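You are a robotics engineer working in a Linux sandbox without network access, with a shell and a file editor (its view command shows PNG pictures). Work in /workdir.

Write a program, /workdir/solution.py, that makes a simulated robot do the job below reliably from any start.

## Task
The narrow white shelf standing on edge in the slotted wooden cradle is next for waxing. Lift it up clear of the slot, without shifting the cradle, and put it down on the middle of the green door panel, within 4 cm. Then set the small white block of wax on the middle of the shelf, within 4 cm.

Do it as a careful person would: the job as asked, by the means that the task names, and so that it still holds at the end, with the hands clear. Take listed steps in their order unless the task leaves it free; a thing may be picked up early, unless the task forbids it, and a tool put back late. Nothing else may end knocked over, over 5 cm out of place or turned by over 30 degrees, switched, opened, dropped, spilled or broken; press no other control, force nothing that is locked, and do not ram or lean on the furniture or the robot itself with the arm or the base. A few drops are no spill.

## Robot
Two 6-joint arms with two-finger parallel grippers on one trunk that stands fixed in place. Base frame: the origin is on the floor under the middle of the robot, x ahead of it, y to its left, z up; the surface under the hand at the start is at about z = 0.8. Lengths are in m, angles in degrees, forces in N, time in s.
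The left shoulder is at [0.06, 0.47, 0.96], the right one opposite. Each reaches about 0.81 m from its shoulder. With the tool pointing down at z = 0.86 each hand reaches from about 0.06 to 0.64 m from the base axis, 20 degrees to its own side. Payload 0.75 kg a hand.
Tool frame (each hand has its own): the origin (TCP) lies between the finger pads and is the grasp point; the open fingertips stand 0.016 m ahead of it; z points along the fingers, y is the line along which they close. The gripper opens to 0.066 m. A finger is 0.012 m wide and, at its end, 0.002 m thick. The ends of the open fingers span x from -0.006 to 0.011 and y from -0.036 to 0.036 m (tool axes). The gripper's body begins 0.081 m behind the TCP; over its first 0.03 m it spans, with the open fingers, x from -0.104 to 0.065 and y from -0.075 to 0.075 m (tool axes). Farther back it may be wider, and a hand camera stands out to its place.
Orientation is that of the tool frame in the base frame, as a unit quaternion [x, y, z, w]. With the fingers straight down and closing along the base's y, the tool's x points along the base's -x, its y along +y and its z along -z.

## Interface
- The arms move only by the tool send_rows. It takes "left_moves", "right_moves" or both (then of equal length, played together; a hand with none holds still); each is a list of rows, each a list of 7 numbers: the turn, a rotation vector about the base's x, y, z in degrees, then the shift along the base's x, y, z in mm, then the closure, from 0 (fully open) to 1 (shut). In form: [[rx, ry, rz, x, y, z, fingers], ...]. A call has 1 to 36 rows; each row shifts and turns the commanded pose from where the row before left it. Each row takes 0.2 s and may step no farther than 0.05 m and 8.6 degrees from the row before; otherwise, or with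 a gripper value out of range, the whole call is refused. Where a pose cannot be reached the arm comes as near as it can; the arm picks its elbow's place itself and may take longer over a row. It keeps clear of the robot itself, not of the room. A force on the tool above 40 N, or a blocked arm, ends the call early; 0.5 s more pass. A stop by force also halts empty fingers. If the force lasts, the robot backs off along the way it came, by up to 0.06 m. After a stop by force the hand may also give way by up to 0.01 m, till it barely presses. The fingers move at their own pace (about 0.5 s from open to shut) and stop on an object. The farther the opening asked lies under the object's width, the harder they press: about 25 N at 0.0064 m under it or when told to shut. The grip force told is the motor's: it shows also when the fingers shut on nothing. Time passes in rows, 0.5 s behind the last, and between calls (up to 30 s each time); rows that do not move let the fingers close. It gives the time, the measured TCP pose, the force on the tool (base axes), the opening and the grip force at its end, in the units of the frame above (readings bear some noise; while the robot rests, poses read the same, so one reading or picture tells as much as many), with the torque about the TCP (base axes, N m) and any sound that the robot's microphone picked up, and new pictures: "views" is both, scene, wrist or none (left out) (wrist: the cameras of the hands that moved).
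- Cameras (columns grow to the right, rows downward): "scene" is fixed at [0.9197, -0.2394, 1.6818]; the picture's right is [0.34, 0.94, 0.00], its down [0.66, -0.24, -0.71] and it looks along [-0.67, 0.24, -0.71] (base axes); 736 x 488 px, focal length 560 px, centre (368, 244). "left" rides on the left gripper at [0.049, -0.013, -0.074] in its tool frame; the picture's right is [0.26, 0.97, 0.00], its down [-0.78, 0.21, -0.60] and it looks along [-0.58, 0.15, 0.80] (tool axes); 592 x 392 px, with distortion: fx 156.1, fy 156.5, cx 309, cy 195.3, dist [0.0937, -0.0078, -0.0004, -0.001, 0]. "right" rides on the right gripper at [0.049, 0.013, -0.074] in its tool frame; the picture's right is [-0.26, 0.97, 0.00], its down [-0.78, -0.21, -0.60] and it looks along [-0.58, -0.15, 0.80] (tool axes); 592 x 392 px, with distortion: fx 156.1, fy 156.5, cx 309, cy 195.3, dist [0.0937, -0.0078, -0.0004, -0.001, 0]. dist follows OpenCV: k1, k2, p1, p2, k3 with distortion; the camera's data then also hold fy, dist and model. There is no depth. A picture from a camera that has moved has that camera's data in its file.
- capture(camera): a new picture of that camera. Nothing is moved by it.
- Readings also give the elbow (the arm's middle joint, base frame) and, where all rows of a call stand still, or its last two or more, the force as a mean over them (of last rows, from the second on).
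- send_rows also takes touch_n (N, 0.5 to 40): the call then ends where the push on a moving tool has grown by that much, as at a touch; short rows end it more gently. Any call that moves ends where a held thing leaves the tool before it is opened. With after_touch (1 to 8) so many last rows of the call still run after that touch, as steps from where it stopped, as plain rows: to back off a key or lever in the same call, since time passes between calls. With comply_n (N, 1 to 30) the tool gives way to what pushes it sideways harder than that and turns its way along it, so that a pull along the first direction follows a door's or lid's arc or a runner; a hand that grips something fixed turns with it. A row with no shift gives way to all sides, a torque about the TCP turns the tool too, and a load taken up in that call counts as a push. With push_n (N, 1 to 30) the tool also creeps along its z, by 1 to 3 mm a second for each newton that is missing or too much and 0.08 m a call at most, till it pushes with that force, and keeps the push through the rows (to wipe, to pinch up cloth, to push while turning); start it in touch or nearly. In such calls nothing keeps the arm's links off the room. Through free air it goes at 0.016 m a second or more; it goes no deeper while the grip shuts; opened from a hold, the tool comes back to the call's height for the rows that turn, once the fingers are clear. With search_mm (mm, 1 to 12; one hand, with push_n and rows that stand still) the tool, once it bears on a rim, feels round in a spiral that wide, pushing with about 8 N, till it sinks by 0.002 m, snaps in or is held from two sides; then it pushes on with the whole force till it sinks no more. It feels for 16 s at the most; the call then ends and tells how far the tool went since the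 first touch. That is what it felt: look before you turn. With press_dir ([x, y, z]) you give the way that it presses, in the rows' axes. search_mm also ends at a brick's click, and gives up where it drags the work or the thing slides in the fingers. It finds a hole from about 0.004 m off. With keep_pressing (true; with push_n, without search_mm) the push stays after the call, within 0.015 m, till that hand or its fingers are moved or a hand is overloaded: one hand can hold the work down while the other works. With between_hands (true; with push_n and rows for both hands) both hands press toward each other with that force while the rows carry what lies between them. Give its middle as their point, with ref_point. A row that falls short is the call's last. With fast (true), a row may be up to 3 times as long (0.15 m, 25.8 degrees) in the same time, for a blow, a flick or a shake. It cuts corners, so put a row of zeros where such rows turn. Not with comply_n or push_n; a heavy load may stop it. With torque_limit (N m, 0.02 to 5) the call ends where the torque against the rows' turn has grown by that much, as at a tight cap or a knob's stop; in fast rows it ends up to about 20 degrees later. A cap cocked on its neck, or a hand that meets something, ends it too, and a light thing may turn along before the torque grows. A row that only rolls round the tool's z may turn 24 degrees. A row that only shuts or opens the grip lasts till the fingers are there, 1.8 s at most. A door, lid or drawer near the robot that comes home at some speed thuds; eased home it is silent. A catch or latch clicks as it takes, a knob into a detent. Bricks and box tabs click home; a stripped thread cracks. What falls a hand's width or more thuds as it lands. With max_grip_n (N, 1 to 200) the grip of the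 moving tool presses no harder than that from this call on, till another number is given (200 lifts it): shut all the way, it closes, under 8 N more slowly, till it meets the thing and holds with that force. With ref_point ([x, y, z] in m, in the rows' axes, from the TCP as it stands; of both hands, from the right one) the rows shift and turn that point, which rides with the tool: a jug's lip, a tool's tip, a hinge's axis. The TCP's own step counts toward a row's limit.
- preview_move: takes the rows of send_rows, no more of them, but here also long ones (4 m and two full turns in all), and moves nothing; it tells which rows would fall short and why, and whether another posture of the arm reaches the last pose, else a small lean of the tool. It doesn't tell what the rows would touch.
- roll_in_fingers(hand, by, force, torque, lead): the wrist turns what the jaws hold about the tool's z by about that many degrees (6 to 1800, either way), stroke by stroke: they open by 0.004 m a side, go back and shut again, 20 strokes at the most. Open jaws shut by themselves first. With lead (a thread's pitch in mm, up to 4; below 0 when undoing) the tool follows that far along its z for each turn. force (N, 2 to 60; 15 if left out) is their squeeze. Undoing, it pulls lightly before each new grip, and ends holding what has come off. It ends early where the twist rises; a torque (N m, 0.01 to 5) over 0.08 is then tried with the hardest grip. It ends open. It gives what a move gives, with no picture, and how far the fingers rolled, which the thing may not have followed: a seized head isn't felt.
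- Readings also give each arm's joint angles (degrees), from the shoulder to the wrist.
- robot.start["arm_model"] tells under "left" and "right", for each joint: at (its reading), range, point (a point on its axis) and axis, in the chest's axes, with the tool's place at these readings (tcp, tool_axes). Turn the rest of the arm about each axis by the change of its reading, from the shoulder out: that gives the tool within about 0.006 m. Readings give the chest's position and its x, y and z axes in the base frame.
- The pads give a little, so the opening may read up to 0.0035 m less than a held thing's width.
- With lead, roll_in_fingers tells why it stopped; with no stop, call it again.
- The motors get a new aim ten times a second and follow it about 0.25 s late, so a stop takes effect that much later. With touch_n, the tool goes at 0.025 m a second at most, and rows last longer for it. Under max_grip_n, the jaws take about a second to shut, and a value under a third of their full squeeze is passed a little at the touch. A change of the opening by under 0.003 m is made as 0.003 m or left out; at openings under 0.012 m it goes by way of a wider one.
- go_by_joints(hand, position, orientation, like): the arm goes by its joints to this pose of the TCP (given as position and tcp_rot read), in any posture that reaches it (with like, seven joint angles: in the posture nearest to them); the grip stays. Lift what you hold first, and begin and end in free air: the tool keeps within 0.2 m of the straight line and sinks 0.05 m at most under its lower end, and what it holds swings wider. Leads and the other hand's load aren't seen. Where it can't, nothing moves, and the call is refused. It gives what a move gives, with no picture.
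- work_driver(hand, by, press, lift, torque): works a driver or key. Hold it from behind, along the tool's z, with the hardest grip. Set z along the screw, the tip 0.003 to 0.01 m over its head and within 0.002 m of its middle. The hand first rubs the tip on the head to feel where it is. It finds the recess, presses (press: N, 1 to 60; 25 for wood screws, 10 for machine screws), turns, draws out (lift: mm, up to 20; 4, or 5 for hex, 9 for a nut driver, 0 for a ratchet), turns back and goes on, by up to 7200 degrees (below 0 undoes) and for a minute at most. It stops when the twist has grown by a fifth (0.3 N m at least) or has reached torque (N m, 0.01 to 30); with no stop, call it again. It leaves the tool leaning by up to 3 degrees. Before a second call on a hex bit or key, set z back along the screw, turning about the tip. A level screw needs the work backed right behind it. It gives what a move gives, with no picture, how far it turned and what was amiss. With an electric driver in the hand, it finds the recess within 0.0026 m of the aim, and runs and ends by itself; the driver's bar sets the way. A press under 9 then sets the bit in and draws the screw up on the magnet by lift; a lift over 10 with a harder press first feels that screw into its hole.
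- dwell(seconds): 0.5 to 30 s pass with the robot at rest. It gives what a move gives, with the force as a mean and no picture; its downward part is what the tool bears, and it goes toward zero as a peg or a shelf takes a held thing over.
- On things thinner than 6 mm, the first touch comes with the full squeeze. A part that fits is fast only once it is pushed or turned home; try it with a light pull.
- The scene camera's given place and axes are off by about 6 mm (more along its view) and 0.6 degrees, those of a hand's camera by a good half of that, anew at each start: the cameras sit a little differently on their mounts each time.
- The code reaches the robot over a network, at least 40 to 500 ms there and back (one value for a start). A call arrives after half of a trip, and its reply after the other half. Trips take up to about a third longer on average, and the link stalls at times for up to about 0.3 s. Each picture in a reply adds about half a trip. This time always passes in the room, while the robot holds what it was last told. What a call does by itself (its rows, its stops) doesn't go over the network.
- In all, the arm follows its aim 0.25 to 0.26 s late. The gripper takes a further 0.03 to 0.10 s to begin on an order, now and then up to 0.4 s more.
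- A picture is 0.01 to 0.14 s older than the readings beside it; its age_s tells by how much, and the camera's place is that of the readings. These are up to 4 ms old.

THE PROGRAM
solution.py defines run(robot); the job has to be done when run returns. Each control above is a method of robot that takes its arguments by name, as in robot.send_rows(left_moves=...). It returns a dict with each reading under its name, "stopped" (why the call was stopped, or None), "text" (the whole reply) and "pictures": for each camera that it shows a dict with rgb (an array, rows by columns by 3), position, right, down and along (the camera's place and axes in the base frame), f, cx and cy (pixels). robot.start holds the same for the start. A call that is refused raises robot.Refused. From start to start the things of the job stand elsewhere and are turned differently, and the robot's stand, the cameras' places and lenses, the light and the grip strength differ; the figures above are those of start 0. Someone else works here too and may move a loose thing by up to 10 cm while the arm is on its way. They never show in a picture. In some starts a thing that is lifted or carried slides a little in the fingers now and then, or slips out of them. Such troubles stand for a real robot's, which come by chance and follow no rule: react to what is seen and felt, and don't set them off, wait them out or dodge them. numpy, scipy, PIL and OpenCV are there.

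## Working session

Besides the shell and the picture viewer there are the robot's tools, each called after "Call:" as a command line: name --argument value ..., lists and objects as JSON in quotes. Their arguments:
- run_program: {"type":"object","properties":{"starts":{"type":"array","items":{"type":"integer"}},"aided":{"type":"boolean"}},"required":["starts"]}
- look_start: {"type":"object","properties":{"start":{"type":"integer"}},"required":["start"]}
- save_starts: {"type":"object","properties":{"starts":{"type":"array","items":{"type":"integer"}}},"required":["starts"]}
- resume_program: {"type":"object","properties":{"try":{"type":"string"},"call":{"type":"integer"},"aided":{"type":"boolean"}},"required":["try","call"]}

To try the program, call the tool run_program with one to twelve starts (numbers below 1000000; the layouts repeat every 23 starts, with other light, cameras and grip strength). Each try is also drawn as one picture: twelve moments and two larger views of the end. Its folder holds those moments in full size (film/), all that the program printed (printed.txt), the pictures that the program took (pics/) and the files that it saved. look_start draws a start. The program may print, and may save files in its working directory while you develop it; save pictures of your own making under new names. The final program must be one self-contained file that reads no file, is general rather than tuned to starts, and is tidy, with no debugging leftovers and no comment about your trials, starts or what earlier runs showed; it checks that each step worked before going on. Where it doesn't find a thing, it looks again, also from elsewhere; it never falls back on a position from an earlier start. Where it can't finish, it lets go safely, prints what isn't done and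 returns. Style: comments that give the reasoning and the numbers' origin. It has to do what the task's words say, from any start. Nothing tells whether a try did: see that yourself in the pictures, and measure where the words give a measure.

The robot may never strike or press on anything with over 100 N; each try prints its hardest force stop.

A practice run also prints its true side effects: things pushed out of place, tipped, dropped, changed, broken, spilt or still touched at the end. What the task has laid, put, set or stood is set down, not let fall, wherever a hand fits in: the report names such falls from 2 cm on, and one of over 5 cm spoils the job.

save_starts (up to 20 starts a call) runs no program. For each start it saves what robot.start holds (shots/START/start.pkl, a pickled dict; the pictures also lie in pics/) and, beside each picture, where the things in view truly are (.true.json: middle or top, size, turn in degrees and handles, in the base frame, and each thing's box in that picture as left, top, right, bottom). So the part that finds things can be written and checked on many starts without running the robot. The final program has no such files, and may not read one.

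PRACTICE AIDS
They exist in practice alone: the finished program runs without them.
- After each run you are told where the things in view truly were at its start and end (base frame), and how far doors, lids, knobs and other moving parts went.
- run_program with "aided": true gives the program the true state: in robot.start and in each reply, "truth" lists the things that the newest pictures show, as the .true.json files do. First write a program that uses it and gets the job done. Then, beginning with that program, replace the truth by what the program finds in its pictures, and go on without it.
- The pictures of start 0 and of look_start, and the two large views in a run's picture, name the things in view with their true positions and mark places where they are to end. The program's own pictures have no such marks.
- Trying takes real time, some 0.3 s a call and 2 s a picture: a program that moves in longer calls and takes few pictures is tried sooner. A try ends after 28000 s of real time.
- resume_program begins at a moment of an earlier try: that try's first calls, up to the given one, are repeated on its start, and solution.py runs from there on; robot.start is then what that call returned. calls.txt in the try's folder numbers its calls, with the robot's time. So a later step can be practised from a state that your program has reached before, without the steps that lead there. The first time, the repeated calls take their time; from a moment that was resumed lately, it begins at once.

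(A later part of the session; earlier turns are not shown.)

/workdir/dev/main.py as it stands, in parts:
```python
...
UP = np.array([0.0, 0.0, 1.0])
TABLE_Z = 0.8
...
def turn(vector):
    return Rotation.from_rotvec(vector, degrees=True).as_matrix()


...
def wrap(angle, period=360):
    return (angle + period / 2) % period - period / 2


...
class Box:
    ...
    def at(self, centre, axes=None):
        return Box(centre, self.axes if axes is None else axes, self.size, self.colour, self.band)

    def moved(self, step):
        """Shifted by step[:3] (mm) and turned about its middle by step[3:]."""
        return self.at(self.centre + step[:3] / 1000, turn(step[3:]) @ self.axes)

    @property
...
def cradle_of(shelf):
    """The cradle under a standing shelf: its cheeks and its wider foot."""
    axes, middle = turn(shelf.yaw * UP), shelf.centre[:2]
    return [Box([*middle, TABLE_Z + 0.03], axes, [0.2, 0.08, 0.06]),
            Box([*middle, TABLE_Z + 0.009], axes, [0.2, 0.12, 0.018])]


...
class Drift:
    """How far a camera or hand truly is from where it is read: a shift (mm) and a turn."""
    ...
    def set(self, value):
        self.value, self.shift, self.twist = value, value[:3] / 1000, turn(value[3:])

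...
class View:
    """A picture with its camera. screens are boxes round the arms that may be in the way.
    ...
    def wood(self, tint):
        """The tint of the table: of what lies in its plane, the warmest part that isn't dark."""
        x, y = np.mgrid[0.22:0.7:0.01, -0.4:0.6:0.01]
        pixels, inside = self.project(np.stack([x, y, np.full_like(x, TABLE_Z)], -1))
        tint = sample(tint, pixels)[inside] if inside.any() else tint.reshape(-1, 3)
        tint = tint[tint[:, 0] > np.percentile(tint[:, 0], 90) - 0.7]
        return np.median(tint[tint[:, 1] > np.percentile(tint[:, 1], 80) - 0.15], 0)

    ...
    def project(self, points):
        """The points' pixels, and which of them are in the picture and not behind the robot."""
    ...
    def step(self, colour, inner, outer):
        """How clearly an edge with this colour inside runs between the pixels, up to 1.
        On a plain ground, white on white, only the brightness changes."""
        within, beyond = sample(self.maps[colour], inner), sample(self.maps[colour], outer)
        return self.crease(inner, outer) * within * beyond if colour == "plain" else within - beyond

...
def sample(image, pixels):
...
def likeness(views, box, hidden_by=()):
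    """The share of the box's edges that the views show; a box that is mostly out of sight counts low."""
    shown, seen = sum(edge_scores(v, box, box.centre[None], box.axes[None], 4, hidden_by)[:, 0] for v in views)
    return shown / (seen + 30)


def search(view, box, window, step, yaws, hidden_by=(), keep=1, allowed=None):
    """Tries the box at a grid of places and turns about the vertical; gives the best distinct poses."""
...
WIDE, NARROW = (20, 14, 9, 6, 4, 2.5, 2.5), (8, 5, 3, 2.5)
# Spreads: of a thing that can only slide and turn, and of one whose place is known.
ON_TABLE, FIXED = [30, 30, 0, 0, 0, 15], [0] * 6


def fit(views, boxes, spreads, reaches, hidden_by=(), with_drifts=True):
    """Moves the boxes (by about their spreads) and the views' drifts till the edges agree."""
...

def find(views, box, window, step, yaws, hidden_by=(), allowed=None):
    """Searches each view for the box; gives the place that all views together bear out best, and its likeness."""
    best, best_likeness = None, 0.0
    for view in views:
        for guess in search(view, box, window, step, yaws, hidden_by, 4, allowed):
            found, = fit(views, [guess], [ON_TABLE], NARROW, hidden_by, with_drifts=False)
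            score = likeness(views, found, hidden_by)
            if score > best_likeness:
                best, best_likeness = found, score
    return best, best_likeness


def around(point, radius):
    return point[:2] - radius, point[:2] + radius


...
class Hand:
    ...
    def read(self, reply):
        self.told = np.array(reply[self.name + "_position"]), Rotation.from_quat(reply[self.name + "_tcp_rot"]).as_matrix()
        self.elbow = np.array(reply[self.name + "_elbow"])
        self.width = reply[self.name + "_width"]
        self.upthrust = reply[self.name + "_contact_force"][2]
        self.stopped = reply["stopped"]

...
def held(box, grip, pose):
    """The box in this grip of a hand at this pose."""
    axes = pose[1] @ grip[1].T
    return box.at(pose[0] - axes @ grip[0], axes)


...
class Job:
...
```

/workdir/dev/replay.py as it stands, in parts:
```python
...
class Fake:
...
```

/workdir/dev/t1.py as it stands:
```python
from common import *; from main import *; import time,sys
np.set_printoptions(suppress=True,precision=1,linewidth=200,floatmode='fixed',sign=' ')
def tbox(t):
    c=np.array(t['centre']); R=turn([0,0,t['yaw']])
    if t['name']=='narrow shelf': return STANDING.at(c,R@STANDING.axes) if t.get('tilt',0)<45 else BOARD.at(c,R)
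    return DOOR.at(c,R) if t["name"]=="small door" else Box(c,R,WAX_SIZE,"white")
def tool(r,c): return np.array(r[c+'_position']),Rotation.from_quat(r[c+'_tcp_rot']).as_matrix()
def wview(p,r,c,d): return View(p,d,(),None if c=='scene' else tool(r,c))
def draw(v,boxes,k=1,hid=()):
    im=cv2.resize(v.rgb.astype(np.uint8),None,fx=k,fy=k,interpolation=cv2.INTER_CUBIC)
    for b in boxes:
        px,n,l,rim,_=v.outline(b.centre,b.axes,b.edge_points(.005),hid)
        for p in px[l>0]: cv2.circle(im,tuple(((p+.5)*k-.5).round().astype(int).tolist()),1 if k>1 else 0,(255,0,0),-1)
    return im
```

View /tmp/a.png

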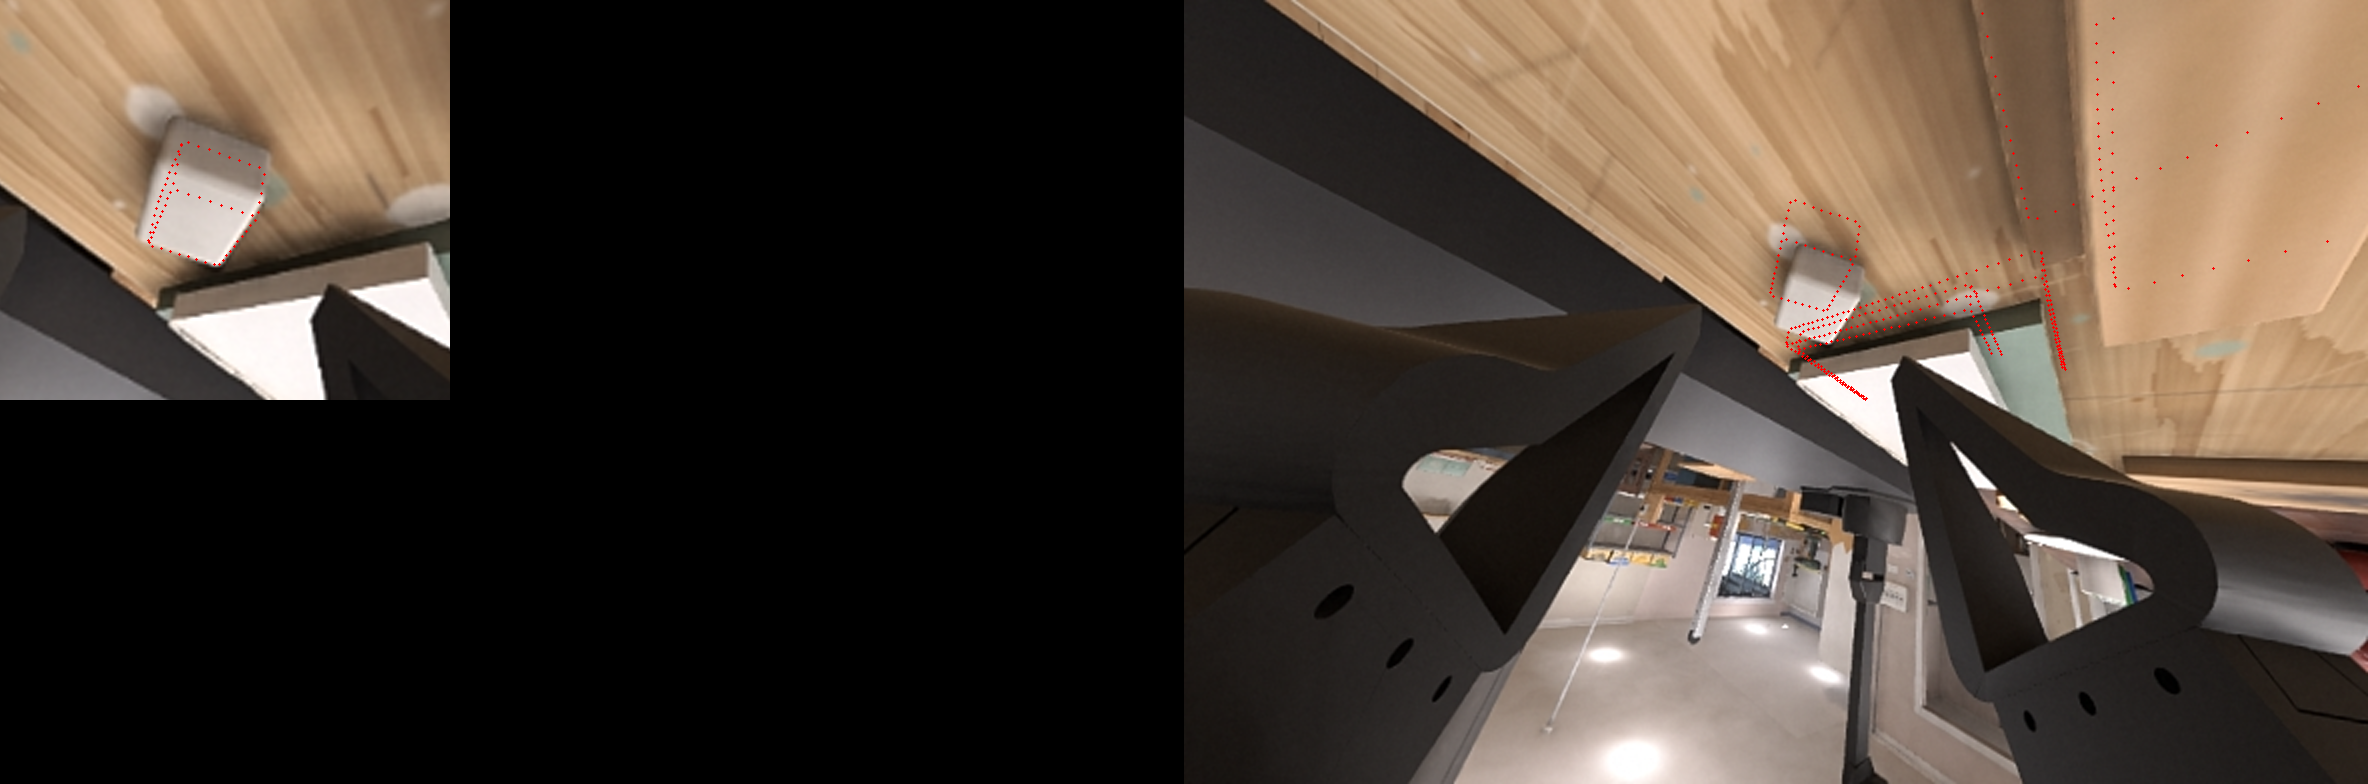

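```bash
cd /workdir && python3 - <<'E'
import re,glob,numpy as np
for f in sorted(glob.glob('runs/00[89]*/my.txt')+glob.glob('runs/010*/my.txt')):
    s=open(f).read()
    T=np.array(eval(re.search(r'shelf(\[[^\]]*\])',s).group(1))[:2])
    g=lambda p:[(np.array([float(a),float(b)])-T)*1000 for a,b in re.findall('^'+p+r' <(\S+) (\S+)',s,re.M)]
    d=re.findall(r'^near shelf.*(\[.*\])',s,re.M)[-1]
    H=re.findall(r'^held.*(\[.*\]) (\[.*\])',s,re.M)
    print(f[5:-7].ljust(12),'scene',g('shelf')[-1].round(),'wrist',g('wrist shelf')[-1].round(),[str(x.round()) for x in g('near shelf')[-2:]],d,H[-1:] , re.findall(r'^at shelf (\S+)',s,re.M))
E
```

```text
008_start21  scene [1. 5.] wrist [-5. -4.] ['[-1.  3.]', '[-2.  2.]'] [0.0 0.0 -5.3 1.2 -1.2 0.5] [('[0.6 32.5 10.0]', '[0.7 1.7 1.7]')] ['0.0007435']
008_start3   scene [ 6. -4.] wrist [ 15. -11.] ['[ 4. -5.]', '[ 4. -5.]'] [0.0 -0.0 -5.6 2.7 0.3 -3.9] [('[-5.6 52.9 8.9]', '[1.5 5.1 -1.7]')] ['0.000871']
009_start0   scene [7. 2.] wrist [-9. -2.] ['[-6. -9.]', '[-6. -6.]'] [-0.0 -0.0 1.5 -1.9 -0.2 1.1] [('[-9.4 42.4 -0.4]', '[-0.2 -1.7 2.9]')] ['0.0009645']
009_start10  scene [4. 2.] wrist [ -5. -10.] ['[-1.  0.]', '[-1.  0.]'] [0.0 0.0 -13.7 1.5 -2.0 0.7] [('[10.3 34.3 5.9]', '[0.9 0.6 3.6]')] ['0.001123']
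009_start12  scene [1. 2.] wrist [12. -4.] ['[4. 4.]', '[3. 4.]'] [0.0 -0.0 -6.5 3.5 2.7 -1.3] [('[-1.2 45.0 1.4]', '[-1.5 2.0 -3.3]')] ['0.001198']
009_start14  scene [ 5. -1.] wrist [ 6. -4.] ['[ 5. -7.]', '[ 4. -7.]'] [0.0 0.0 5.8 -0.5 0.3 -0.6] [('[-13.6 57.1 -4.1]', '[0.1 -0.5 1.1]')] ['0.001019']
009_start15  scene [ 1. -3.] wrist [ -6. -11.] ['[-1.  0.]', '[-1.  0.]'] [-0.0 0.0 -5.2 2.3 -1.2 1.0] [('[15.3 22.4 4.1]', '[2.9 0.4 3.7]')] ['0.0009425']
009_start18  scene [-9.  0.] wrist [0. 4.] ['[1. 6.]', '[1. 6.]'] [0.0 0.0 -4.5 -0.1 0.1 0.7] [('[8.8 31.2 3.1]', '[-0.0 -1.0 0.5]')] ['0.0009962']
009_start22  scene [6. 4.] wrist [-3.  1.] ['[1. 1.]', '[-1.  1.]'] [0.0 -0.0 1.6 0.4 0.2 1.0] [('[-3.0 38.1 0.6]', '[2.5 -0.9 -0.4]')] ['0.0009766']
009_start4   scene [-1.  3.] wrist [ 8. -4.] ['[2. 3.]', '[2. 3.]'] [0.0 0.0 -6.4 2.8 -2.4 -3.8] [('[15.8 19.5 3.0]', '[4.9 3.9 3.1]')] ['0.0008459']
009_start5   scene [4. 1.] wrist [-12.   3.] ['[-5. -2.]', '[-6. -3.]'] [0.0 0.0 -1.0 -3.2 0.2 2.4] [('[-2.6 34.5 0.6]', '[-0.3 -2.2 3.2]')] ['0.001047']
009_start6   scene [-2. 15.] wrist [ 8. -5.] ['[ 4. -1.]', '[ 4. -1.]'] [-0.0 0.0 0.9 1.9 0.2 -0.9] [('[-5.6 34.0 7.7]', '[3.2 1.0 -0.1]')] ['0.0005473']
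009_start7   scene [ 1. -1.] wrist [ 3. -9.] ['[2. 0.]', '[1. 1.]'] [0.0 -0.0 -10.5 3.4 2.2 1.5] [('[5.8 36.8 -2.1]', '[2.2 -1.4 1.7]')] ['0.001995']
009_start9   scene [8. 3.] wrist [-7. 26.] ['[-7. 28.]', '[-7. 29.]'] [0.0 -0.0 -9.1 0.2 0.1 -0.1] [('[27.6 40.7 -14.3]', '[3.3 0.2 -3.2]')] ['0.002534']
010_start1   scene [2. 2.] wrist [14.  6.] ['[0. 9.]', '[-2.  9.]'] [0.0 -0.0 -3.9 1.6 0.8 -5.5] [('[8.4 56.7 -3.5]', '[4.7 3.3 -3.4]')] ['0.000685']
010_start11  scene [-9. -4.] wrist [6. 0.] ['[ 1. -4.]', '[ 0. -3.]'] [0.0 -0.0 1.4 -0.9 2.1 -0.7] [('[-8.7 40.5 -0.6]', '[0.2 -0.0 -2.3]')] ['0.001106']
010_start16  scene [3. 0.] wrist [0. 3.] ['[-1.  6.]', '[-1.  6.]'] [0.0 0.0 -3.8 0.9 -1.7 -1.3] [('[9.3 34.9 1.4]', '[3.1 2.0 1.1]')] ['0.0009931']
010_start17  scene [-6. -4.] wrist [  4. -21.] ['[ -6. -29.]', '[ -6. -25.]'] [0.0 -0.1 -4.2 -1.5 -0.2 -3.7] [('[0.0 35.0 0.0]', '[0.0 0.0 0.0]')] ['0.001421']
010_start19  scene [ 0. -1.] wrist [-5. -4.] ['[-2. -4.]', '[-2. -5.]'] [0.0 0.0 3.2 0.4 -2.9 -0.6] [('[1.8 19.9 6.4]', '[5.7 2.5 2.3]')] ['0.0007618']
010_start2   scene [-2.  4.] wrist [-7. 12.] ['[-2.  4.]', '[-4.  3.]'] [0.0 0.0 8.3 -3.1 -0.6 0.5] [('[2.7 34.5 -1.3]', '[1.0 -1.2 0.4]')] ['0.005185', '0.002636']
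010_start20  scene [-1. -1.] wrist [  1. -12.] ['[ 3. -1.]', '[ 3. -1.]'] [-0.0 0.0 -9.2 3.7 0.1 1.4] [('[9.3 27.5 3.1]', '[2.8 0.1 1.2]')] ['0.002351']
010_start23  scene [ 2. -4.] wrist [ -9. -12.] ['[ -4. -13.]', '[ -6. -14.]'] [0.0 0.0 -0.9 -1.1 1.5 2.1] [('[-8.7 34.3 1.1]', '[-0.4 -1.8 0.9]')] ['0.0007597', '0.002497']
010_start24  scene [ 0. -6.] wrist [15. -4.] ['[ 2. -3.]', '[ 2. -2.]'] [0.0 -0.0 -1.1 1.3 1.4 -4.3] [] ['0.004301']
010_start25  scene [3. 3.] wrist [-2. 12.] ['[0. 6.]', '[-1.  3.]'] [0.0 0.1 6.1 -4.0 0.3 0.4] [('[-3.5 50.5 3.3]', '[2.0 1.3 1.6]')] ['0.001162']
010_start6   scene [-2.  4.] wrist [ 7. -5.] ['[ 4. -2.]', '[ 4. -2.]'] [-0.0 0.0 1.0 1.7 0.2 -0.9] [('[-3.4 27.6 0.4]', '[1.3 0.6 0.3]')] ['0.001054']
010_start8   scene [7. 1.] wrist [0. 4.] ['[ 3. -3.]', '[ 2. -2.]'] [0.0 -0.0 1.9 -1.6 0.9 1.2] [('[-4.5 51.3 -1.5]', '[-0.8 -1.6 1.8]')] ['0.00286']
```

```bash
cd /workdir/dev && python3 - <<'E'
s=open('main.py').read()
def rep(a,b):
    global s
    assert s.count(a)==1,(s.count(a),a); s=s.replace(a,b)
rep('''        """Shifted by step[:3] (mm) and turned about its middle by step[3:]."""
        return self.at(self.centre + step[:3] / 1000, turn(step[3:]) @ self.axes)
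''','''        """Shifted by step[:3] (mm: lengthwise, across and up) and turned about its middle by step[3:]."""
        return self.at(self.centre + turn(self.yaw * UP) @ step[:3] / 1000, turn(step[3:]) @ self.axes)
''')
rep('''        x, y = np.mgrid[0.22:0.7:0.01, -0.4:0.6:0.01]
        pixels, inside = self.project(np.stack([x, y, np.full_like(x, TABLE_Z)], -1))
        tint = sample(tint, pixels)[inside] if inside.any() else tint.reshape(-1, 3)
''','''        x, y = np.mgrid[0.22:0.7:0.005, -0.4:0.6:0.005]
        pixels, inside = self.project(np.stack([x, y, np.full_like(x, TABLE_Z)], -1))
        pixels = np.unique(pixels[inside] // 8, axis=0) * 8 + 4   # so that far parts count no more than they show
        tint = sample(tint, pixels) if inside.any() else tint.reshape(-1, 3)
''')
rep('''# Spreads: of a thing that can only slide and turn, and of one whose place is known.
ON_TABLE, FIXED = [30, 30, 0, 0, 0, 15], [0] * 6
''','''# Spreads: of a thing that can slide and turn, of one whose lengthwise place is known, and of one that stays.
ON_TABLE, SIDEWAYS, FIXED = [30, 30, 0, 0, 0, 15], [0, 30, 0, 0, 0, 15], [0] * 6
''')
rep('''def find(views, box, window, step, yaws, hidden_by=(), allowed=None):''','''def find(views, box, window, step, yaws, hidden_by=(), allowed=None, spread=ON_TABLE):''')
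rep('''            found, = fit(views, [guess], [ON_TABLE], NARROW, hidden_by, with_drifts=False)''','''            found, = fit(views, [guess], [spread], NARROW, hidden_by, with_drifts=False)''')
rep('''def around(point, radius):''','''def find_anew(view, *what, **how):
    """find for a hand's first look from a new posture. Its camera may point 8 degrees higher or lower than
    read, and things then seem too large or small for their place; so it also searches for that angle."""
    tries = []
    for pitch in range(-9, 10, 3):
        view.drift.set(np.concatenate([np.zeros(3), pitch * view.told_axes[:, 0]]))
        found, score = find([view], *what, **how)
        tries.append((score - 0.001 * pitch ** 2, pitch, view.drift.value, found, score))
    *_, drift, found, score = max(tries)
    view.drift.set(drift)
    return found, score


def around(point, radius):''')
open('main.py','w').write(s)
E
cat > t18.py <<'E'
from replay import *
import glob,os,re
from multiprocessing import Pool
def views(run,tag,J=None):
    r=Fake(run); J=Job(r); th={}; out=[]
    for t,x in r.log:
        for q in x.get('truth',[]): th[q['name']]=q
        if 'call' in x and 'left_position' in x:
            for h in J.hands.values():
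                if h.name+'_moves' in x['call']: h.read(x)
        if t==tag and 'left_position' not in x:
            for c in ('left','right'):
                if c in x.get('pictures',{}): out.append((x['pictures'][c],J.hands[c].told,dict(th)))
    return out
def job(run):
    L=views(run,'take_shelf')[:3]; T=tbox(L[0][2]['narrow shelf']); T=T.at(T.centre,turn([0,0,180])@T.axes); d=Drift(4,3.5)
    shelf=T.moved(np.array([3,4,0,0,0,.5])); V=[View(L[0][0],d,(),L[0][1])]; t0=time.time()
    window=around(shelf.centre,np.abs(shelf.axes[:2])@[.001,0,.05])
    shelf,sc=find_anew(V[0],shelf,window,.004,np.arange(-10,11,2),cradle_of(shelf),spread=SIDEWAYS)
    o=f'{run:12} {time.time()-t0:.1f}s {sc:.2f} {d.value[3:]}'
    shelf,=fit(V,[shelf],[SIDEWAYS],WIDE[2:],cradle_of(shelf))
    for p,tl,_ in L[1:]:
        V.append(View(p,d,(),tl)); shelf,=fit(V,[shelf],[SIDEWAYS],WIDE[1:],cradle_of(shelf))
    return o+f' -> {(shelf.centre-T.centre)[:2]*1000} {wrap(shelf.yaw-T.yaw):5.1f} {d.value} '+' '.join('%.2f'%likeness([v],shelf,cradle_of(shelf)) for v in V)
if __name__=='__main__':
    runs=[os.path.basename(r) for r in sorted(glob.glob('/workdir/runs/00[89]*')+glob.glob('/workdir/runs/010*'))]
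    with Pool(os.cpu_count()) as P: print('\n'.join(P.map(job,runs)))
E
nproc; time python3 t18.py
```

```text
2
008_start21  0.2s 0.68 [ 2.9  0.7 -0.4] -> [-1.5  1.4]  -0.0 [ 0.0 -1.0 -5.2  1.2 -1.2  0.5] 0.75 0.91 0.62
008_start3   0.2s 0.71 [ 5.8  1.3 -0.8] -> [ 4.0  1.1]   0.4 [-0.0  5.2 -6.0  2.9  0.6 -3.7] 0.71 0.85 0.51
009_start0   0.2s 0.76 [ 0.0  0.0 -0.0] -> [-5.7  1.4]  -0.4 [ 0.1  6.1  1.1 -1.2 -0.2  1.2] 0.75 0.79 0.79
009_start10  0.2s 0.66 [ 5.8  1.4 -0.8] -> [-1.0  1.3]  -0.1 [  0.0   1.3 -13.7   1.5  -2.0   0.7] 0.76 0.87 0.69
009_start12  0.3s 0.68 [ 2.9  0.7 -0.4] -> [ 3.4  1.5]   0.3 [ 0.0 -2.1 -6.4  3.5  2.7 -1.3] 0.72 0.89 0.55
009_start14  0.3s 0.65 [ 2.9  0.7 -0.4] -> [ 4.3  1.5]  -0.1 [ 0.0  7.1  5.6 -0.2  0.4 -0.5] 0.68 0.80 0.68
009_start15  0.2s 0.67 [ 2.9  0.7 -0.4] -> [-0.6  1.4]  -0.0 [-0.0  1.0 -5.2  2.5 -1.2  1.0] 0.75 0.80 0.43
009_start18  0.3s 0.55 [ 0.0  0.0 -0.0] -> [ 1.0  1.5]   0.2 [ 0.0 -4.1 -4.4 -0.1  0.0  0.7] 0.58 0.82 0.53
009_start22  0.3s 0.61 [ 2.9  0.7 -0.4] -> [-0.9  1.4]  -0.3 [ 0.0  0.4  1.5  0.3  0.4  1.0] 0.58 0.82 0.61
009_start4   0.4s 0.55 [ 2.9  0.7 -0.4] -> [ 2.2  1.4]   0.4 [ 0.0 -1.6 -6.5  2.6 -2.3 -3.7] 0.65 0.82 0.38
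009_start5   0.2s 0.69 [-2.9 -0.7  0.4] -> [-5.7  1.4]   0.4 [ 0.0  4.1 -1.3 -3.2  0.2  2.5] 0.68 0.74 0.59
009_start6   0.4s 0.74 [ 2.9  0.7 -0.4] -> [ 4.3  1.5]  -0.1 [ 0.0  2.2  0.8  2.1  0.2 -0.8] 0.74 0.89 0.47
009_start7   0.2s 0.77 [ 5.8  1.4 -0.8] -> [ 1.3  1.2]   0.0 [  0.0   0.5 -10.6   3.4   2.3   1.5] 0.77 0.86 0.40
009_start9   0.3s 0.64 [ 2.9  0.7 -0.4] -> [-6.8  1.6]   0.0 [ 0.1  3.6 -8.5 -0.2 -1.3 -1.0] 0.68 0.56 0.77
010_start1   0.3s 0.58 [ 2.9  0.7 -0.4] -> [-1.9  0.6]  -0.9 [-0.3 -8.2 -3.8  1.4  0.8 -5.5] 0.65 0.86 0.45
010_start11  0.3s 0.64 [ 0.0  0.0 -0.0] -> [ 0.4  1.4]   0.4 [-0.0  4.0  1.3 -0.9  2.1 -0.7] 0.71 0.80 0.34
010_start16  0.2s 0.69 [ 0.0  0.0 -0.0] -> [-1.3  1.6]  -0.1 [-0.0 -4.2 -3.7  0.8 -1.7 -1.3] 0.75 0.88 0.58
010_start17  0.3s 0.55 [ 2.8  0.9 -0.4] -> [-5.9  1.3]   0.1 [ 0.0  1.9 -3.7 -1.6 -1.2 -4.4] 0.50 0.77 0.73
010_start19  0.2s 0.68 [ 2.9  0.7 -0.4] -> [-1.9  1.6]   0.2 [-0.0  5.4  2.9  0.7 -2.9 -0.5] 0.72 0.90 0.61
010_start2   0.3s 0.68 [-5.8 -1.5  0.7] -> [-3.6  1.4]   0.9 [ 0.0 -1.7  8.0 -2.9 -0.6  0.3] 0.65 0.81 0.71
010_start20  0.3s 0.70 [ 5.8  1.4 -0.8] -> [ 1.4  1.3]   0.8 [ -0.0   2.4 -11.1   3.2   1.2   1.5] 0.67 0.85 0.32
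010_start23  0.2s 0.64 [ 0.0  0.0 -0.0] -> [-3.3  1.4]  -0.5 [ 0.1  5.2 -1.2 -0.1 -0.1  1.4] 0.67 0.68 0.62
010_start24  0.2s 0.69 [ 2.9  0.7 -0.4] -> [ 1.7  0.6]   0.1 [ 0.0  2.6 -1.2  1.3  1.6 -4.2] 0.68 0.87 0.37
010_start25  0.3s 0.74 [-5.8 -1.4  0.8] -> [-1.3  1.4]   1.3 [ 0.0 -1.2  6.1 -4.0  0.4  0.4] 0.72 0.92 0.75
010_start6   0.4s 0.74 [ 2.9  0.7 -0.4] -> [ 4.5  1.5]  -0.1 [ 0.0  3.2  0.7  1.9  0.2 -0.8] 0.74 0.89 0.48
010_start8   0.2s 0.74 [ 0.0  0.0 -0.0] -> [ 2.5  1.5]  -0.2 [ 0.0  0.3  1.5 -0.9  0.9  1.3] 0.76 0.76 0.74
real	0m9.366s
user	0m16.451s
sys	0m0.484s
```

```bash
cd /workdir/dev && cat > t19.py <<'E'
from t18 import *
def job(run):
    L=views(run,'take_wax'); backs=[float(x) for x in re.findall(r'^wrist wax (\S+)',open(f'/workdir/runs/{run}/my.txt').read(),re.M)]
    out=[]
    for mode in (0,1):
      o=''
      for (p,tl,th),back in list(zip(L,backs))[:6]:
        T=tbox(th['wax block'])
        if back==.11:
            if T.centre[2]>.83: break
            d=Drift(4,3.5); V=[]; wax=T.moved(np.array([3,4,0,0,0,2])); o+='\n'+run+f' m{mode} tilt {np.degrees(np.arccos(-tl[1][2,2])):.0f}'
        V.append(View(p,d,(),tl)); lee={.11:.04,.06:.02,.03:.012}[back]
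        a=(wax,around(wax.centre,lee),lee/10,np.arange(-20,21,5))
        seen,sc=find_anew(V[0],*a) if mode and back==.11 else find(V[-1:],*a)
        if sc<.2: o+=f' | {sc:.2f}'; continue
        wax,=fit(V,[seen],[ON_TABLE],WIDE[2:]); o+=f' | {sc:.2f} {likeness(V[-1:],wax):.2f} {(wax.centre-T.centre)[:2]*1000}'
        if back==.03 or len(L)>9: o+=f' {d.value[2:]} {wrap(wax.yaw-T.yaw,180):.0f}'
      out+=o.split('\n')[1:]
    return '\n'.join(out)
if __name__=='__main__':
    runs=[os.path.basename(r) for r in sorted(glob.glob('/workdir/runs/00[89]*')+glob.glob('/workdir/runs/010*'))]
    with Pool(os.cpu_count()) as P: print('\n'.join(P.map(job,runs)))
E
time python3 t19.py | cut -c3-
```

```text
8_start21 m0 tilt 1 | 0.58 0.70 [-4.2  8.3] | 0.68 0.73 [-2.5  3.2] | 0.74 0.74 [-2.1  2.3] [-7.7 -0.9 -1.2 -0.4] 1
8_start21 m1 tilt 1 | 0.70 0.70 [-4.6  9.5] | 0.68 0.73 [-2.4  3.2] | 0.74 0.74 [-2.1  2.3] [-7.7 -0.9 -1.2 -0.5] 0
8_start3 m0 tilt 16 | 0.58 0.60 [  0.8 -12.5]
8_start3 m0 tilt 15 | 0.66 0.67 [  1.1 -13.7]
8_start3 m0 tilt 17 | 0.68 0.71 [  1.6 -12.1] | 0.64 0.65 [-3.1 -6.3] | 0.67 0.66 [-0.1 -5.0] [-2.1  3.6 -0.3 -3.6] 2
8_start3 m1 tilt 16 | 0.60 0.60 [  0.8 -12.5]
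8_start3 m1 tilt 15 | 0.66 0.67 [  1.1 -13.7]
8_start3 m1 tilt 17 | 0.69 0.71 [  1.7 -11.7] | 0.64 0.65 [-3.1 -6.1] | 0.67 0.65 [ 0.0 -5.0] [-2.1  3.6 -0.4 -3.9] 2
9_start0 m0 tilt 10 | 0.85 0.86 [ 2.0 -0.3] | 0.83 0.82 [ 5.8 -1.3] | 0.80 0.80 [ 5.1 -0.8] [ 2.1 -2.0  0.9  0.6] -1
9_start0 m1 tilt 10 | 0.85 0.86 [ 2.0 -0.3] | 0.83 0.82 [ 5.8 -1.3] | 0.80 0.80 [ 5.1 -0.8] [ 2.1 -2.0  0.9  0.6] -1
9_start10 m0 tilt 19 | 0.66 0.77 [-0.1 14.8] | 0.73 0.75 [  2.6  12.0] | 0.10
9_start10 m0 tilt 21 | 0.71 0.79 [  1.1  15.9] | 0.71 0.70 [  8.1  13.5] | 0.68 0.73 [  4.0  10.4] [-8.9 -1.3 -0.3 -3.1] -2
9_start10 m1 tilt 19 | 0.77 0.80 [-1.9 14.3] | 0.74 0.75 [  2.6  12.0] | 0.09
9_start10 m1 tilt 21 | 0.79 0.83 [-0.7 15.8] | 0.74 0.73 [  4.2  12.4] | 0.70 0.73 [  4.0  10.5] [-8.9 -1.3 -0.3 -3.1] -2
9_start12 m0 tilt 20 | 0.56 0.68 [  6.1 -13.4] | 0.62 0.71 [ 2.3 -4.3] | 0.68 0.68 [ 4.0 -2.5] [-5.1  4.0 -0.3 -1.5] 0
9_start12 m1 tilt 20 | 0.69 0.71 [ 6.4 -9.1] | 0.66 0.71 [ 2.3 -4.2] | 0.68 0.68 [ 4.0 -2.6] [-5.0  4.0 -0.4 -1.6] 0
9_start14 m0 tilt 4 | 0.77 0.79 [-1.3 -7.4] | 0.77 0.77 [ 1.5 -7.1] | 0.71 0.69 [ 2.1 -6.6] [-1.9 -0.3 -1.9 -0.4] -0
9_start14 m1 tilt 4 | 0.77 0.79 [-1.3 -7.4] | 0.77 0.77 [ 1.5 -7.1] | 0.71 0.69 [ 2.1 -6.6] [-1.9 -0.3 -1.9 -0.4] -0
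9_start15 m0 tilt 39 | 0.78 0.77 [  3.2  15.2] | 0.75 0.74 [  8.6  13.1] | 0.69 0.70 [  9.8  11.2] [ 0.6 -1.0 -1.5 -2.8] 0
9_start15 m1 tilt 39 | 0.78 0.77 [  3.2  15.2] | 0.75 0.74 [  8.6  13.1] | 0.69 0.70 [  9.8  11.2] [ 0.6 -1.0 -1.5 -2.8] 0
9_start18 m0 tilt 40 | 0.59 0.64 [-4.0 -4.3] | 0.63 0.59 [ 0.4 -0.9]
9_start18 m0 tilt 40 | 0.58 0.66 [-3.6 -4.1] | 0.66 0.62 [ 0.8 -0.7] | 0.59 0.61 [ 0.4 -0.6] [-3.5 -1.0 -0.6  0.6] 2
9_start18 m1 tilt 40 | 0.64 0.64 [-4.1 -4.6] | 0.64 0.59 [ 0.3 -1.1]
9_start18 m1 tilt 40 | 0.64 0.65 [-5.2 -5.6] | 0.64 0.62 [ 0.9 -1.0] | 0.60 0.62 [ 0.3 -0.7] [-3.6 -1.1 -0.6  0.7] 2
9_start22 m0 tilt 9 | 0.76 0.76 [-6.4 -1.6] | 0.76 0.78 [-1.5 -3.8] | 0.72 0.69 [-1.3 -3.0] [ 2.0 -1.3 -2.8  0.3] -0
9_start22 m1 tilt 9 | 0.78 0.76 [-6.6 -1.7] | 0.76 0.78 [-1.4 -3.8] | 0.71 0.69 [-1.3 -3.0] [ 2.0 -1.3 -2.8  0.3] -0
9_start4 m0 tilt 30 | 0.72 0.73 [-11.9   9.2] | 0.71 0.70 [-6.7  6.3] | 0.62 0.63 [-5.5  6.3] [ 2.3  0.5 -2.5 -4.1] 2
9_start4 m1 tilt 30 | 0.74 0.74 [-11.9   9.2] | 0.71 0.70 [-6.9  6.0] | 0.62 0.63 [-5.6  6.2] [ 2.3  0.5 -2.5 -4.0] 2
9_start5 m0 tilt 20 | 0.66 0.72 [ -5.3 -10.3] | 0.08
9_start5 m0 tilt 1 | 0.60 0.73 [ -6.8 -13.1] | 0.79 0.78 [-3.3 -7.9] | 0.79 0.77 [-3.1 -5.7] [-3.5 -1.1 -1.1 -0.6] 0
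9_start5 m1 tilt 20 | 0.72 0.72 [ -5.4 -10.5] | 0.08
9_start5 m1 tilt 1 | 0.71 0.73 [ -6.9 -13.3] | 0.79 0.78 [-3.3 -7.9] | 0.79 0.77 [-3.1 -5.7] [-3.5 -1.1 -1.1 -0.6] 1
9_start6 m0 tilt 1 | 0.00
9_start6 m0 tilt 25 | 0.00
9_start6 m0 tilt 1 | 0.00
9_start6 m0 tilt 26 | 0.71 0.72 [-6.7  1.0] | 0.72 0.72 [-4.7  1.2] | 0.69 0.67 [-3.4  2.5] [ 4.1 -0.9 -0.5  1.0] 3
9_start6 m1 tilt 1 | 0.00
9_start6 m1 tilt 25 | 0.00
9_start6 m1 tilt 1 | 0.00
9_start6 m1 tilt 26 | 0.75 0.73 [-6.8  0.7] | 0.72 0.72 [-4.7  1.2] | 0.69 0.67 [-3.4  2.4] [ 4.1 -0.9 -0.4  0.9] 3
9_start7 m0 tilt 30 | 0.69 0.69 [ 3.4 -1.9] | 0.72 0.73 [-2.8 -2.2] | 0.72 0.73 [-2.8 -1.8] [ 0.2 -0.6  2.2  3.0] 2
9_start7 m1 tilt 30 | 0.74 0.69 [ 3.4 -2.1] | 0.72 0.73 [-2.8 -2.1] | 0.72 0.73 [-2.8 -1.8] [ 0.2 -0.6  2.2  3.1] 2
9_start9 m0 tilt 5 | 0.82 0.83 [ 0.4  9.6] | 0.84 0.83 [ 5.0  7.8] | 0.83 0.82 [ 5.4  6.8] [ 1.0 -1.9 -2.1 -2.2] -0
9_start9 m1 tilt 5 | 0.84 0.86 [  0.2  11.0] | 0.84 0.83 [ 4.9  7.8] | 0.83 0.82 [ 5.4  6.8] [ 1.0 -1.9 -2.1 -2.2] -0
0_start1 m0 tilt 20 | 0.63 0.67 [ 0.7 -4.6] | 0.76 0.79 [ 5.2 -6.1] | 0.67 0.67 [ 5.1 -5.2] [-3.0 -2.8 -1.9 -2.2] -8
0_start1 m1 tilt 20 | 0.66 0.67 [ 0.7 -5.3] | 0.76 0.77 [ 5.0 -6.8] | 0.69 0.67 [ 5.2 -5.1] [-3.0 -2.8 -1.9 -2.1] -8
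0_start11 m0 tilt 30 | 0.74 0.77 [ -2.8 -15.6] | 0.74 0.74 [ -4.2 -14.4] | 0.68 0.67 [ -4.3 -13.9] [-0.2  1.7  2.5  0.4] -1
0_start11 m0 tilt 30 | 0.67 0.75 [ -3.5 -15.3] | 0.74 0.74 [ -4.4 -14.5] | 0.70 0.70 [ -4.2 -13.8] [-0.6  1.3  2.6  0.5] -2
0_start11 m1 tilt 30 | 0.80 0.76 [ -3.6 -15.6] | 0.74 0.74 [ -4.3 -14.4] | 0.68 0.67 [ -4.1 -13.9] [-0.1  1.6  2.5  0.6] -1
0_start11 m1 tilt 30 | 0.78 0.76 [ -3.1 -15.9] | 0.74 0.74 [ -4.5 -14.7] | 0.70 0.70 [ -4.2 -13.8] [-0.6  1.3  2.6  0.5] -2
0_start16 m0 tilt 25 | 0.67 0.78 [-9.2 -4.5] | 0.76 0.71 [-6.9 -4.1] | 0.68 0.68 [-5.3 -4.4] [-3.5 -0.6  0.2 -1.8] 1
0_start16 m1 tilt 25 | 0.77 0.78 [-9.4 -4.6] | 0.76 0.71 [-6.8 -4.1] | 0.68 0.68 [-5.3 -4.4] [-3.5 -0.6  0.2 -1.7] 1
0_start17 m0 tilt 25 | 0.52 0.60 [-3.7 14.4] | 0.67 0.69 [-4.2  1.8] | 0.71 0.67 [-1.9  2.3] [-5.1 -3.3 -3.0  2.6] 0
0_start17 m1 tilt 25 | 0.67 0.58 [-3.1 11.7] | 0.65 0.69 [-4.2  1.9] | 0.66 0.70 [-0.7  2.3] [-4.8 -3.4 -3.4  2.1] -1
0_start19 m0 tilt 19 | 0.71 0.77 [-3.6 -7.0] | 0.76 0.74 [-3.7 -5.6] | 0.72 0.72 [-3.2 -5.3] [-2.3 -0.7  1.7 -1.1] -2
0_start19 m1 tilt 19 | 0.77 0.77 [-3.9 -7.3] | 0.76 0.74 [-3.7 -5.6] | 0.72 0.72 [-3.2 -5.4] [-2.3 -0.7  1.7 -1.0] -2
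0_start2 m0 tilt 24 | 0.76 0.77 [ 2.4 -9.4] | 0.75 0.76 [  5.1 -12.0] | 0.74 0.77 [  5.5 -11.6] [ 5.9  0.2 -0.1 -1.9] 1
0_start2 m0 tilt 24 | 0.75 0.75 [ 1.6 -9.2] | 0.76 0.75 [  4.3 -12.2] | 0.75 0.77 [  4.6 -11.8] [ 5.7  0.4 -0.1 -1.4] 1
0_start2 m1 tilt 24 | 0.77 0.77 [ 2.7 -9.1] | 0.75 0.75 [  5.3 -11.8] | 0.74 0.77 [  5.5 -11.6] [ 6.0  0.2 -0.1 -1.9] 1
0_start2 m1 tilt 24 | 0.75 0.75 [ 1.6 -9.2] | 0.76 0.75 [  4.3 -12.2] | 0.75 0.77 [  4.6 -11.8] [ 5.7  0.4 -0.1 -1.4] 1
0_start20 m0 tilt 30 | 0.80 0.76 [-8.7  0.7] | 0.76 0.76 [-5.8  2.0] | 0.67 0.69 [-5.7  2.7] [ 0.3  0.5 -2.9 -0.1] -1
0_start20 m0 tilt 35 | 0.28 0.28 [-24.2 -34.6]
0_start20 m0 tilt 36 | 0.35 0.30 [-19.1 -31.4]
0_start20 m0 tilt 36 | 0.29 0.28 [-22.1 -34.1]
0_start20 m1 tilt 30 | 0.80 0.76 [-8.7  0.7] | 0.76 0.76 [-5.8  2.0] | 0.67 0.69 [-5.7  2.7] [ 0.3  0.5 -2.9 -0.1] -1
0_start20 m1 tilt 35 | 0.72 0.36 [-13.9 -23.8]
0_start20 m1 tilt 36 | 0.75 0.34 [-15.5 -27.5]
0_start20 m1 tilt 36 | 0.74 0.51 [ -7.7 -18.7]
0_start23 m0 tilt 11 | 0.82 0.83 [ 2.5  3.0] | 0.84 0.82 [ 4.9  3.0] | 0.78 0.78 [ 4.6  3.6] [ 1.6 -1.5  0.9  0.3] -2
0_start23 m1 tilt 11 | 0.83 0.83 [ 2.4  2.8] | 0.84 0.82 [ 4.9  3.0] | 0.78 0.78 [ 4.6  3.6] [ 1.6 -1.5  0.9  0.2] -2

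0_start25 m0 tilt 24 | 0.73 0.72 [-5.2 -9.5] | 0.75 0.74 [ -3.7 -10.5] | 0.69 0.69 [ -2.9 -10.5] [ 4.8  0.2 -0.0 -1.8] 1
0_start25 m1 tilt 24 | 0.73 0.72 [-5.2 -9.5] | 0.75 0.74 [ -3.7 -10.5] | 0.69 0.69 [ -2.9 -10.5] [ 4.8  0.2 -0.0 -1.8] 1
0_start6 m0 tilt 26 | 0.71 0.72 [-7.4  0.7] | 0.70 0.71 [-4.9  1.7] | 0.69 0.68 [-3.3  2.2] [ 4.2 -0.7 -0.2  0.0] 2
0_start6 m1 tilt 26 | 0.75 0.72 [-7.5  0.6] | 0.70 0.71 [-4.9  1.7] | 0.69 0.68 [-3.3  2.2] [ 4.2 -0.8 -0.2  0.1] 2
0_start8 m0 tilt 29 | 0.76 0.77 [-1.8 -5.4] | 0.74 0.74 [-3.1 -2.7] | 0.77 0.76 [-2.5 -2.7] [ 0.3  0.8  3.0 -2.4] 2
0_start8 m1 tilt 29 | 0.78 0.77 [-1.9 -5.6] | 0.74 0.74 [-3.1 -2.7] | 0.77 0.76 [-2.5 -2.6] [ 0.4  0.7  3.0 -2.3] 2
real	0m27.970s
user	0m50.662s
sys	0m1.939s
```

```bash
cd /workdir/dev && python3 - <<'E'
from replay import *
for run,rng in (('010_start2',range(14,24)),('010_start24',range(14,26))):
    log=Fake(run).log
    for i in rng:
        t,x=log[i]
        if 'left_position' in x and 'left_moves' in x['call']:
            rows=np.array(x['call']['left_moves']); print(i,t,rows[:,:6].sum(0),np.array(x['left_position'])*1000,np.array(x['left_joint angles']),np.array(x['left_contact_force']))
        else: print(i,t,'look')
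E
grep -n 'near shelf\|at shelf' ../runs/010_start2/my.txt ../runs/010_start24/my.txt
```

```text
14 take_shelf [-0.1 -0.2 -0.3 -0.7 -0.5  3.8] [ 476.8  147.8  901.2] [ 30.5  30.5   0.0  79.5  22.3  60.6 -68.0] [ 6.7 -3.8  1.3]
15 take_shelf [-0.2 -0.2 -0.2 -0.5 -0.8  4.2] [ 476.3  147.5  901.0] [ 30.5  30.5   0.0  79.5  22.4  60.7 -68.4] [ 9.5 -5.5 -1.2]
16 take_shelf [-0.1 -0.2  0.2  0.0 -0.5  4.4] [ 474.2  147.8  900.5] [ 30.7  30.5   0.0  79.5  22.1  61.1 -67.9] [ 4.9 -3.4 -3.6]
17 take_shelf [-0.6 -0.5  0.1  2.1 -0.8  4.9] [ 474.2  147.7  900.7] [ 30.7  30.5   0.0  79.5  22.1  61.1 -67.9] [ 2.0 -1.7 -5.8]
18 back_off [  0.0   0.0   0.0   0.1   6.7  18.8] [ 473.0  152.1  915.4] [ 30.3  29.1   0.0  78.9  21.9  63.4 -67.6] [-1.0 -0.2 -9.3]
19 back_off [-0.2 -0.1  0.2  1.3  7.5 18.6] [ 474.9  159.6  934.5] [ 29.3  27.4   0.0  78.1  21.7  65.8 -67.4] [-2.2  0.6 -8.8]
20 back_off [ 0.2 -0.0 -0.1 -0.5  4.7 82.6] [  479.3   162.0  1016.1] [ 28.8  25.3   0.0  65.7  20.3  79.4 -62.5] [-1.7  0.7 -9.7]
21 rest [  18.6   16.3   85.5 -179.3  298.0   83.9] [  302.5   459.9  1124.6] [  4.4 -21.1   0.0  99.0  -2.5 101.7  -0.1] [12.3 -1.8  8.3]
22 rest [ -2.4   0.6   1.6  -2.5   0.1 -24.6] [  297.6   462.4  1101.5] [  2.0 -22.0   0.0 104.2  -0.2  98.5   0.0] [12.7 -1.4  9.1]
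23 watch look
14 take_shelf [ 0.3  0.2  0.2  0.9  1.9 -6.1] [ 532.0  176.9  917.9] [ 23.9  33.2   0.0  72.7  25.8  61.7 -72.2] [16.4 -6.1  0.8]
15 take_shelf [ 0.4  0.6 -0.1 -0.2  1.0 -3.8] [ 532.9  178.1  917.7] [ 23.8  33.2   0.0  72.8  25.8  61.6 -72.4] [11.5 -5.0  1.8]
16 take_shelf [ 0.4  0.7 -0.0 -1.1 -0.2 -3.6] [ 530.9  179.3  917.1] [ 23.8  33.2   0.0  72.8  25.5  62.2 -72.2] [-14.8   6.0  -2.7]
17 take_shelf [ 0.0  0.0  0.1  0.9 -1.4 -3.0] [ 533.0  178.8  919.1] [ 23.9  33.2   0.0  72.2  25.1  62.3 -71.4] [-18.0   8.2  -1.4]
18 take_shelf [-0.2  0.4 -0.4 -1.2 -0.9 -5.0] [ 533.0  177.0  918.1] [ 23.9  33.4   0.0  72.3  25.6  61.9 -72.2] [ 4.0 -1.6  5.6]
19 take_shelf [ 0.0  0.0  0.0  0.0  0.0  0.0] [ 532.3  176.7  916.7] [ 23.9  33.5   0.0  72.4  25.8  62.0 -72.0] [ 0.0 -0.5  6.0]
20 lift_shelf [ 0.0  0.0  0.0  0.0  0.0  7.0] [ 531.1  176.9  916.5] [ 23.9  33.5   0.0  72.4  25.7  62.3 -71.9] [-10.8   4.5  -1.1]
21 lift_shelf [-0.1 -0.3  0.1  1.2 -0.2  7.0] [ 530.7  177.9  920.1] [ 23.9  33.5   0.0  71.6  25.2  63.6 -71.4] [-9.3  3.7 -3.1]
22 lift_shelf [-0.5 -0.7  0.2  1.6 -1.2  7.0] [ 531.2  177.8  920.3] [ 23.9  33.5   0.0  71.6  25.2  63.5 -71.4] [-10.8   5.2  -5.9]
23 lift_shelf [-0.5 -0.6  0.1  1.1 -1.1  7.0] [ 532.2  177.4  920.9] [ 23.9  33.5   0.0  71.5  25.3  63.2 -71.3] [-0.7 -0.6 -5.5]
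24 lift_shelf [-0.4 -0.4  0.0  0.1 -0.7  7.0] [ 532.3  176.0  923.0] [ 23.9  33.4   0.0  71.2  25.6  63.4 -71.2] [ -5.1   1.3 -10.1]
25 lift_shelf [ 0.0 -0.5 -0.2  0.0  0.7  7.0] [ 532.8  175.6  927.4] [ 23.9  33.4   0.0  70.5  25.6  64.2 -70.9] [ -3.7   0.6 -11.6]
../runs/010_start2/my.txt:13:near shelf <0.478 0.147 0.878 y90.2 t0.0,90.0> 0.8373 0.001794 [0.0 0.0 7.5 -2.7 -2.4 -0.7]
../runs/010_start2/my.txt:16:near shelf <0.476 0.147 0.878 y90.9 t0.0,90.0> 0.6978 0.001655 [0.0 -0.0 7.6 -2.5 -0.7 0.3]
../runs/010_start2/my.txt:23:at shelf 0.005185
../runs/010_start2/my.txt:37:near shelf <0.478 0.147 0.878 y90.3 t0.0,90.0> 0.841 0.002812 [0.0 0.0 7.6 -2.5 -2.5 -0.5]
../runs/010_start2/my.txt:40:near shelf <0.476 0.146 0.878 y91.2 t0.0,90.0> 0.6994 0.00265 [0.0 0.0 8.3 -3.1 -0.6 0.5]
../runs/010_start2/my.txt:47:at shelf 0.002636
../runs/010_start24/my.txt:11:near shelf <0.532 0.177 0.878 y89.8 t0.0,90.0> 0.8883 0.00285 [0.2 -0.0 0.2 1.3 1.3 -4.3]
../runs/010_start24/my.txt:15:near shelf <0.532 0.178 0.878 y90.0 t0.0,90.0> 0.3801 0.002855 [0.0 -0.0 -1.1 1.3 1.4 -4.3]
../runs/010_start24/my.txt:22:at shelf 0.004301
```

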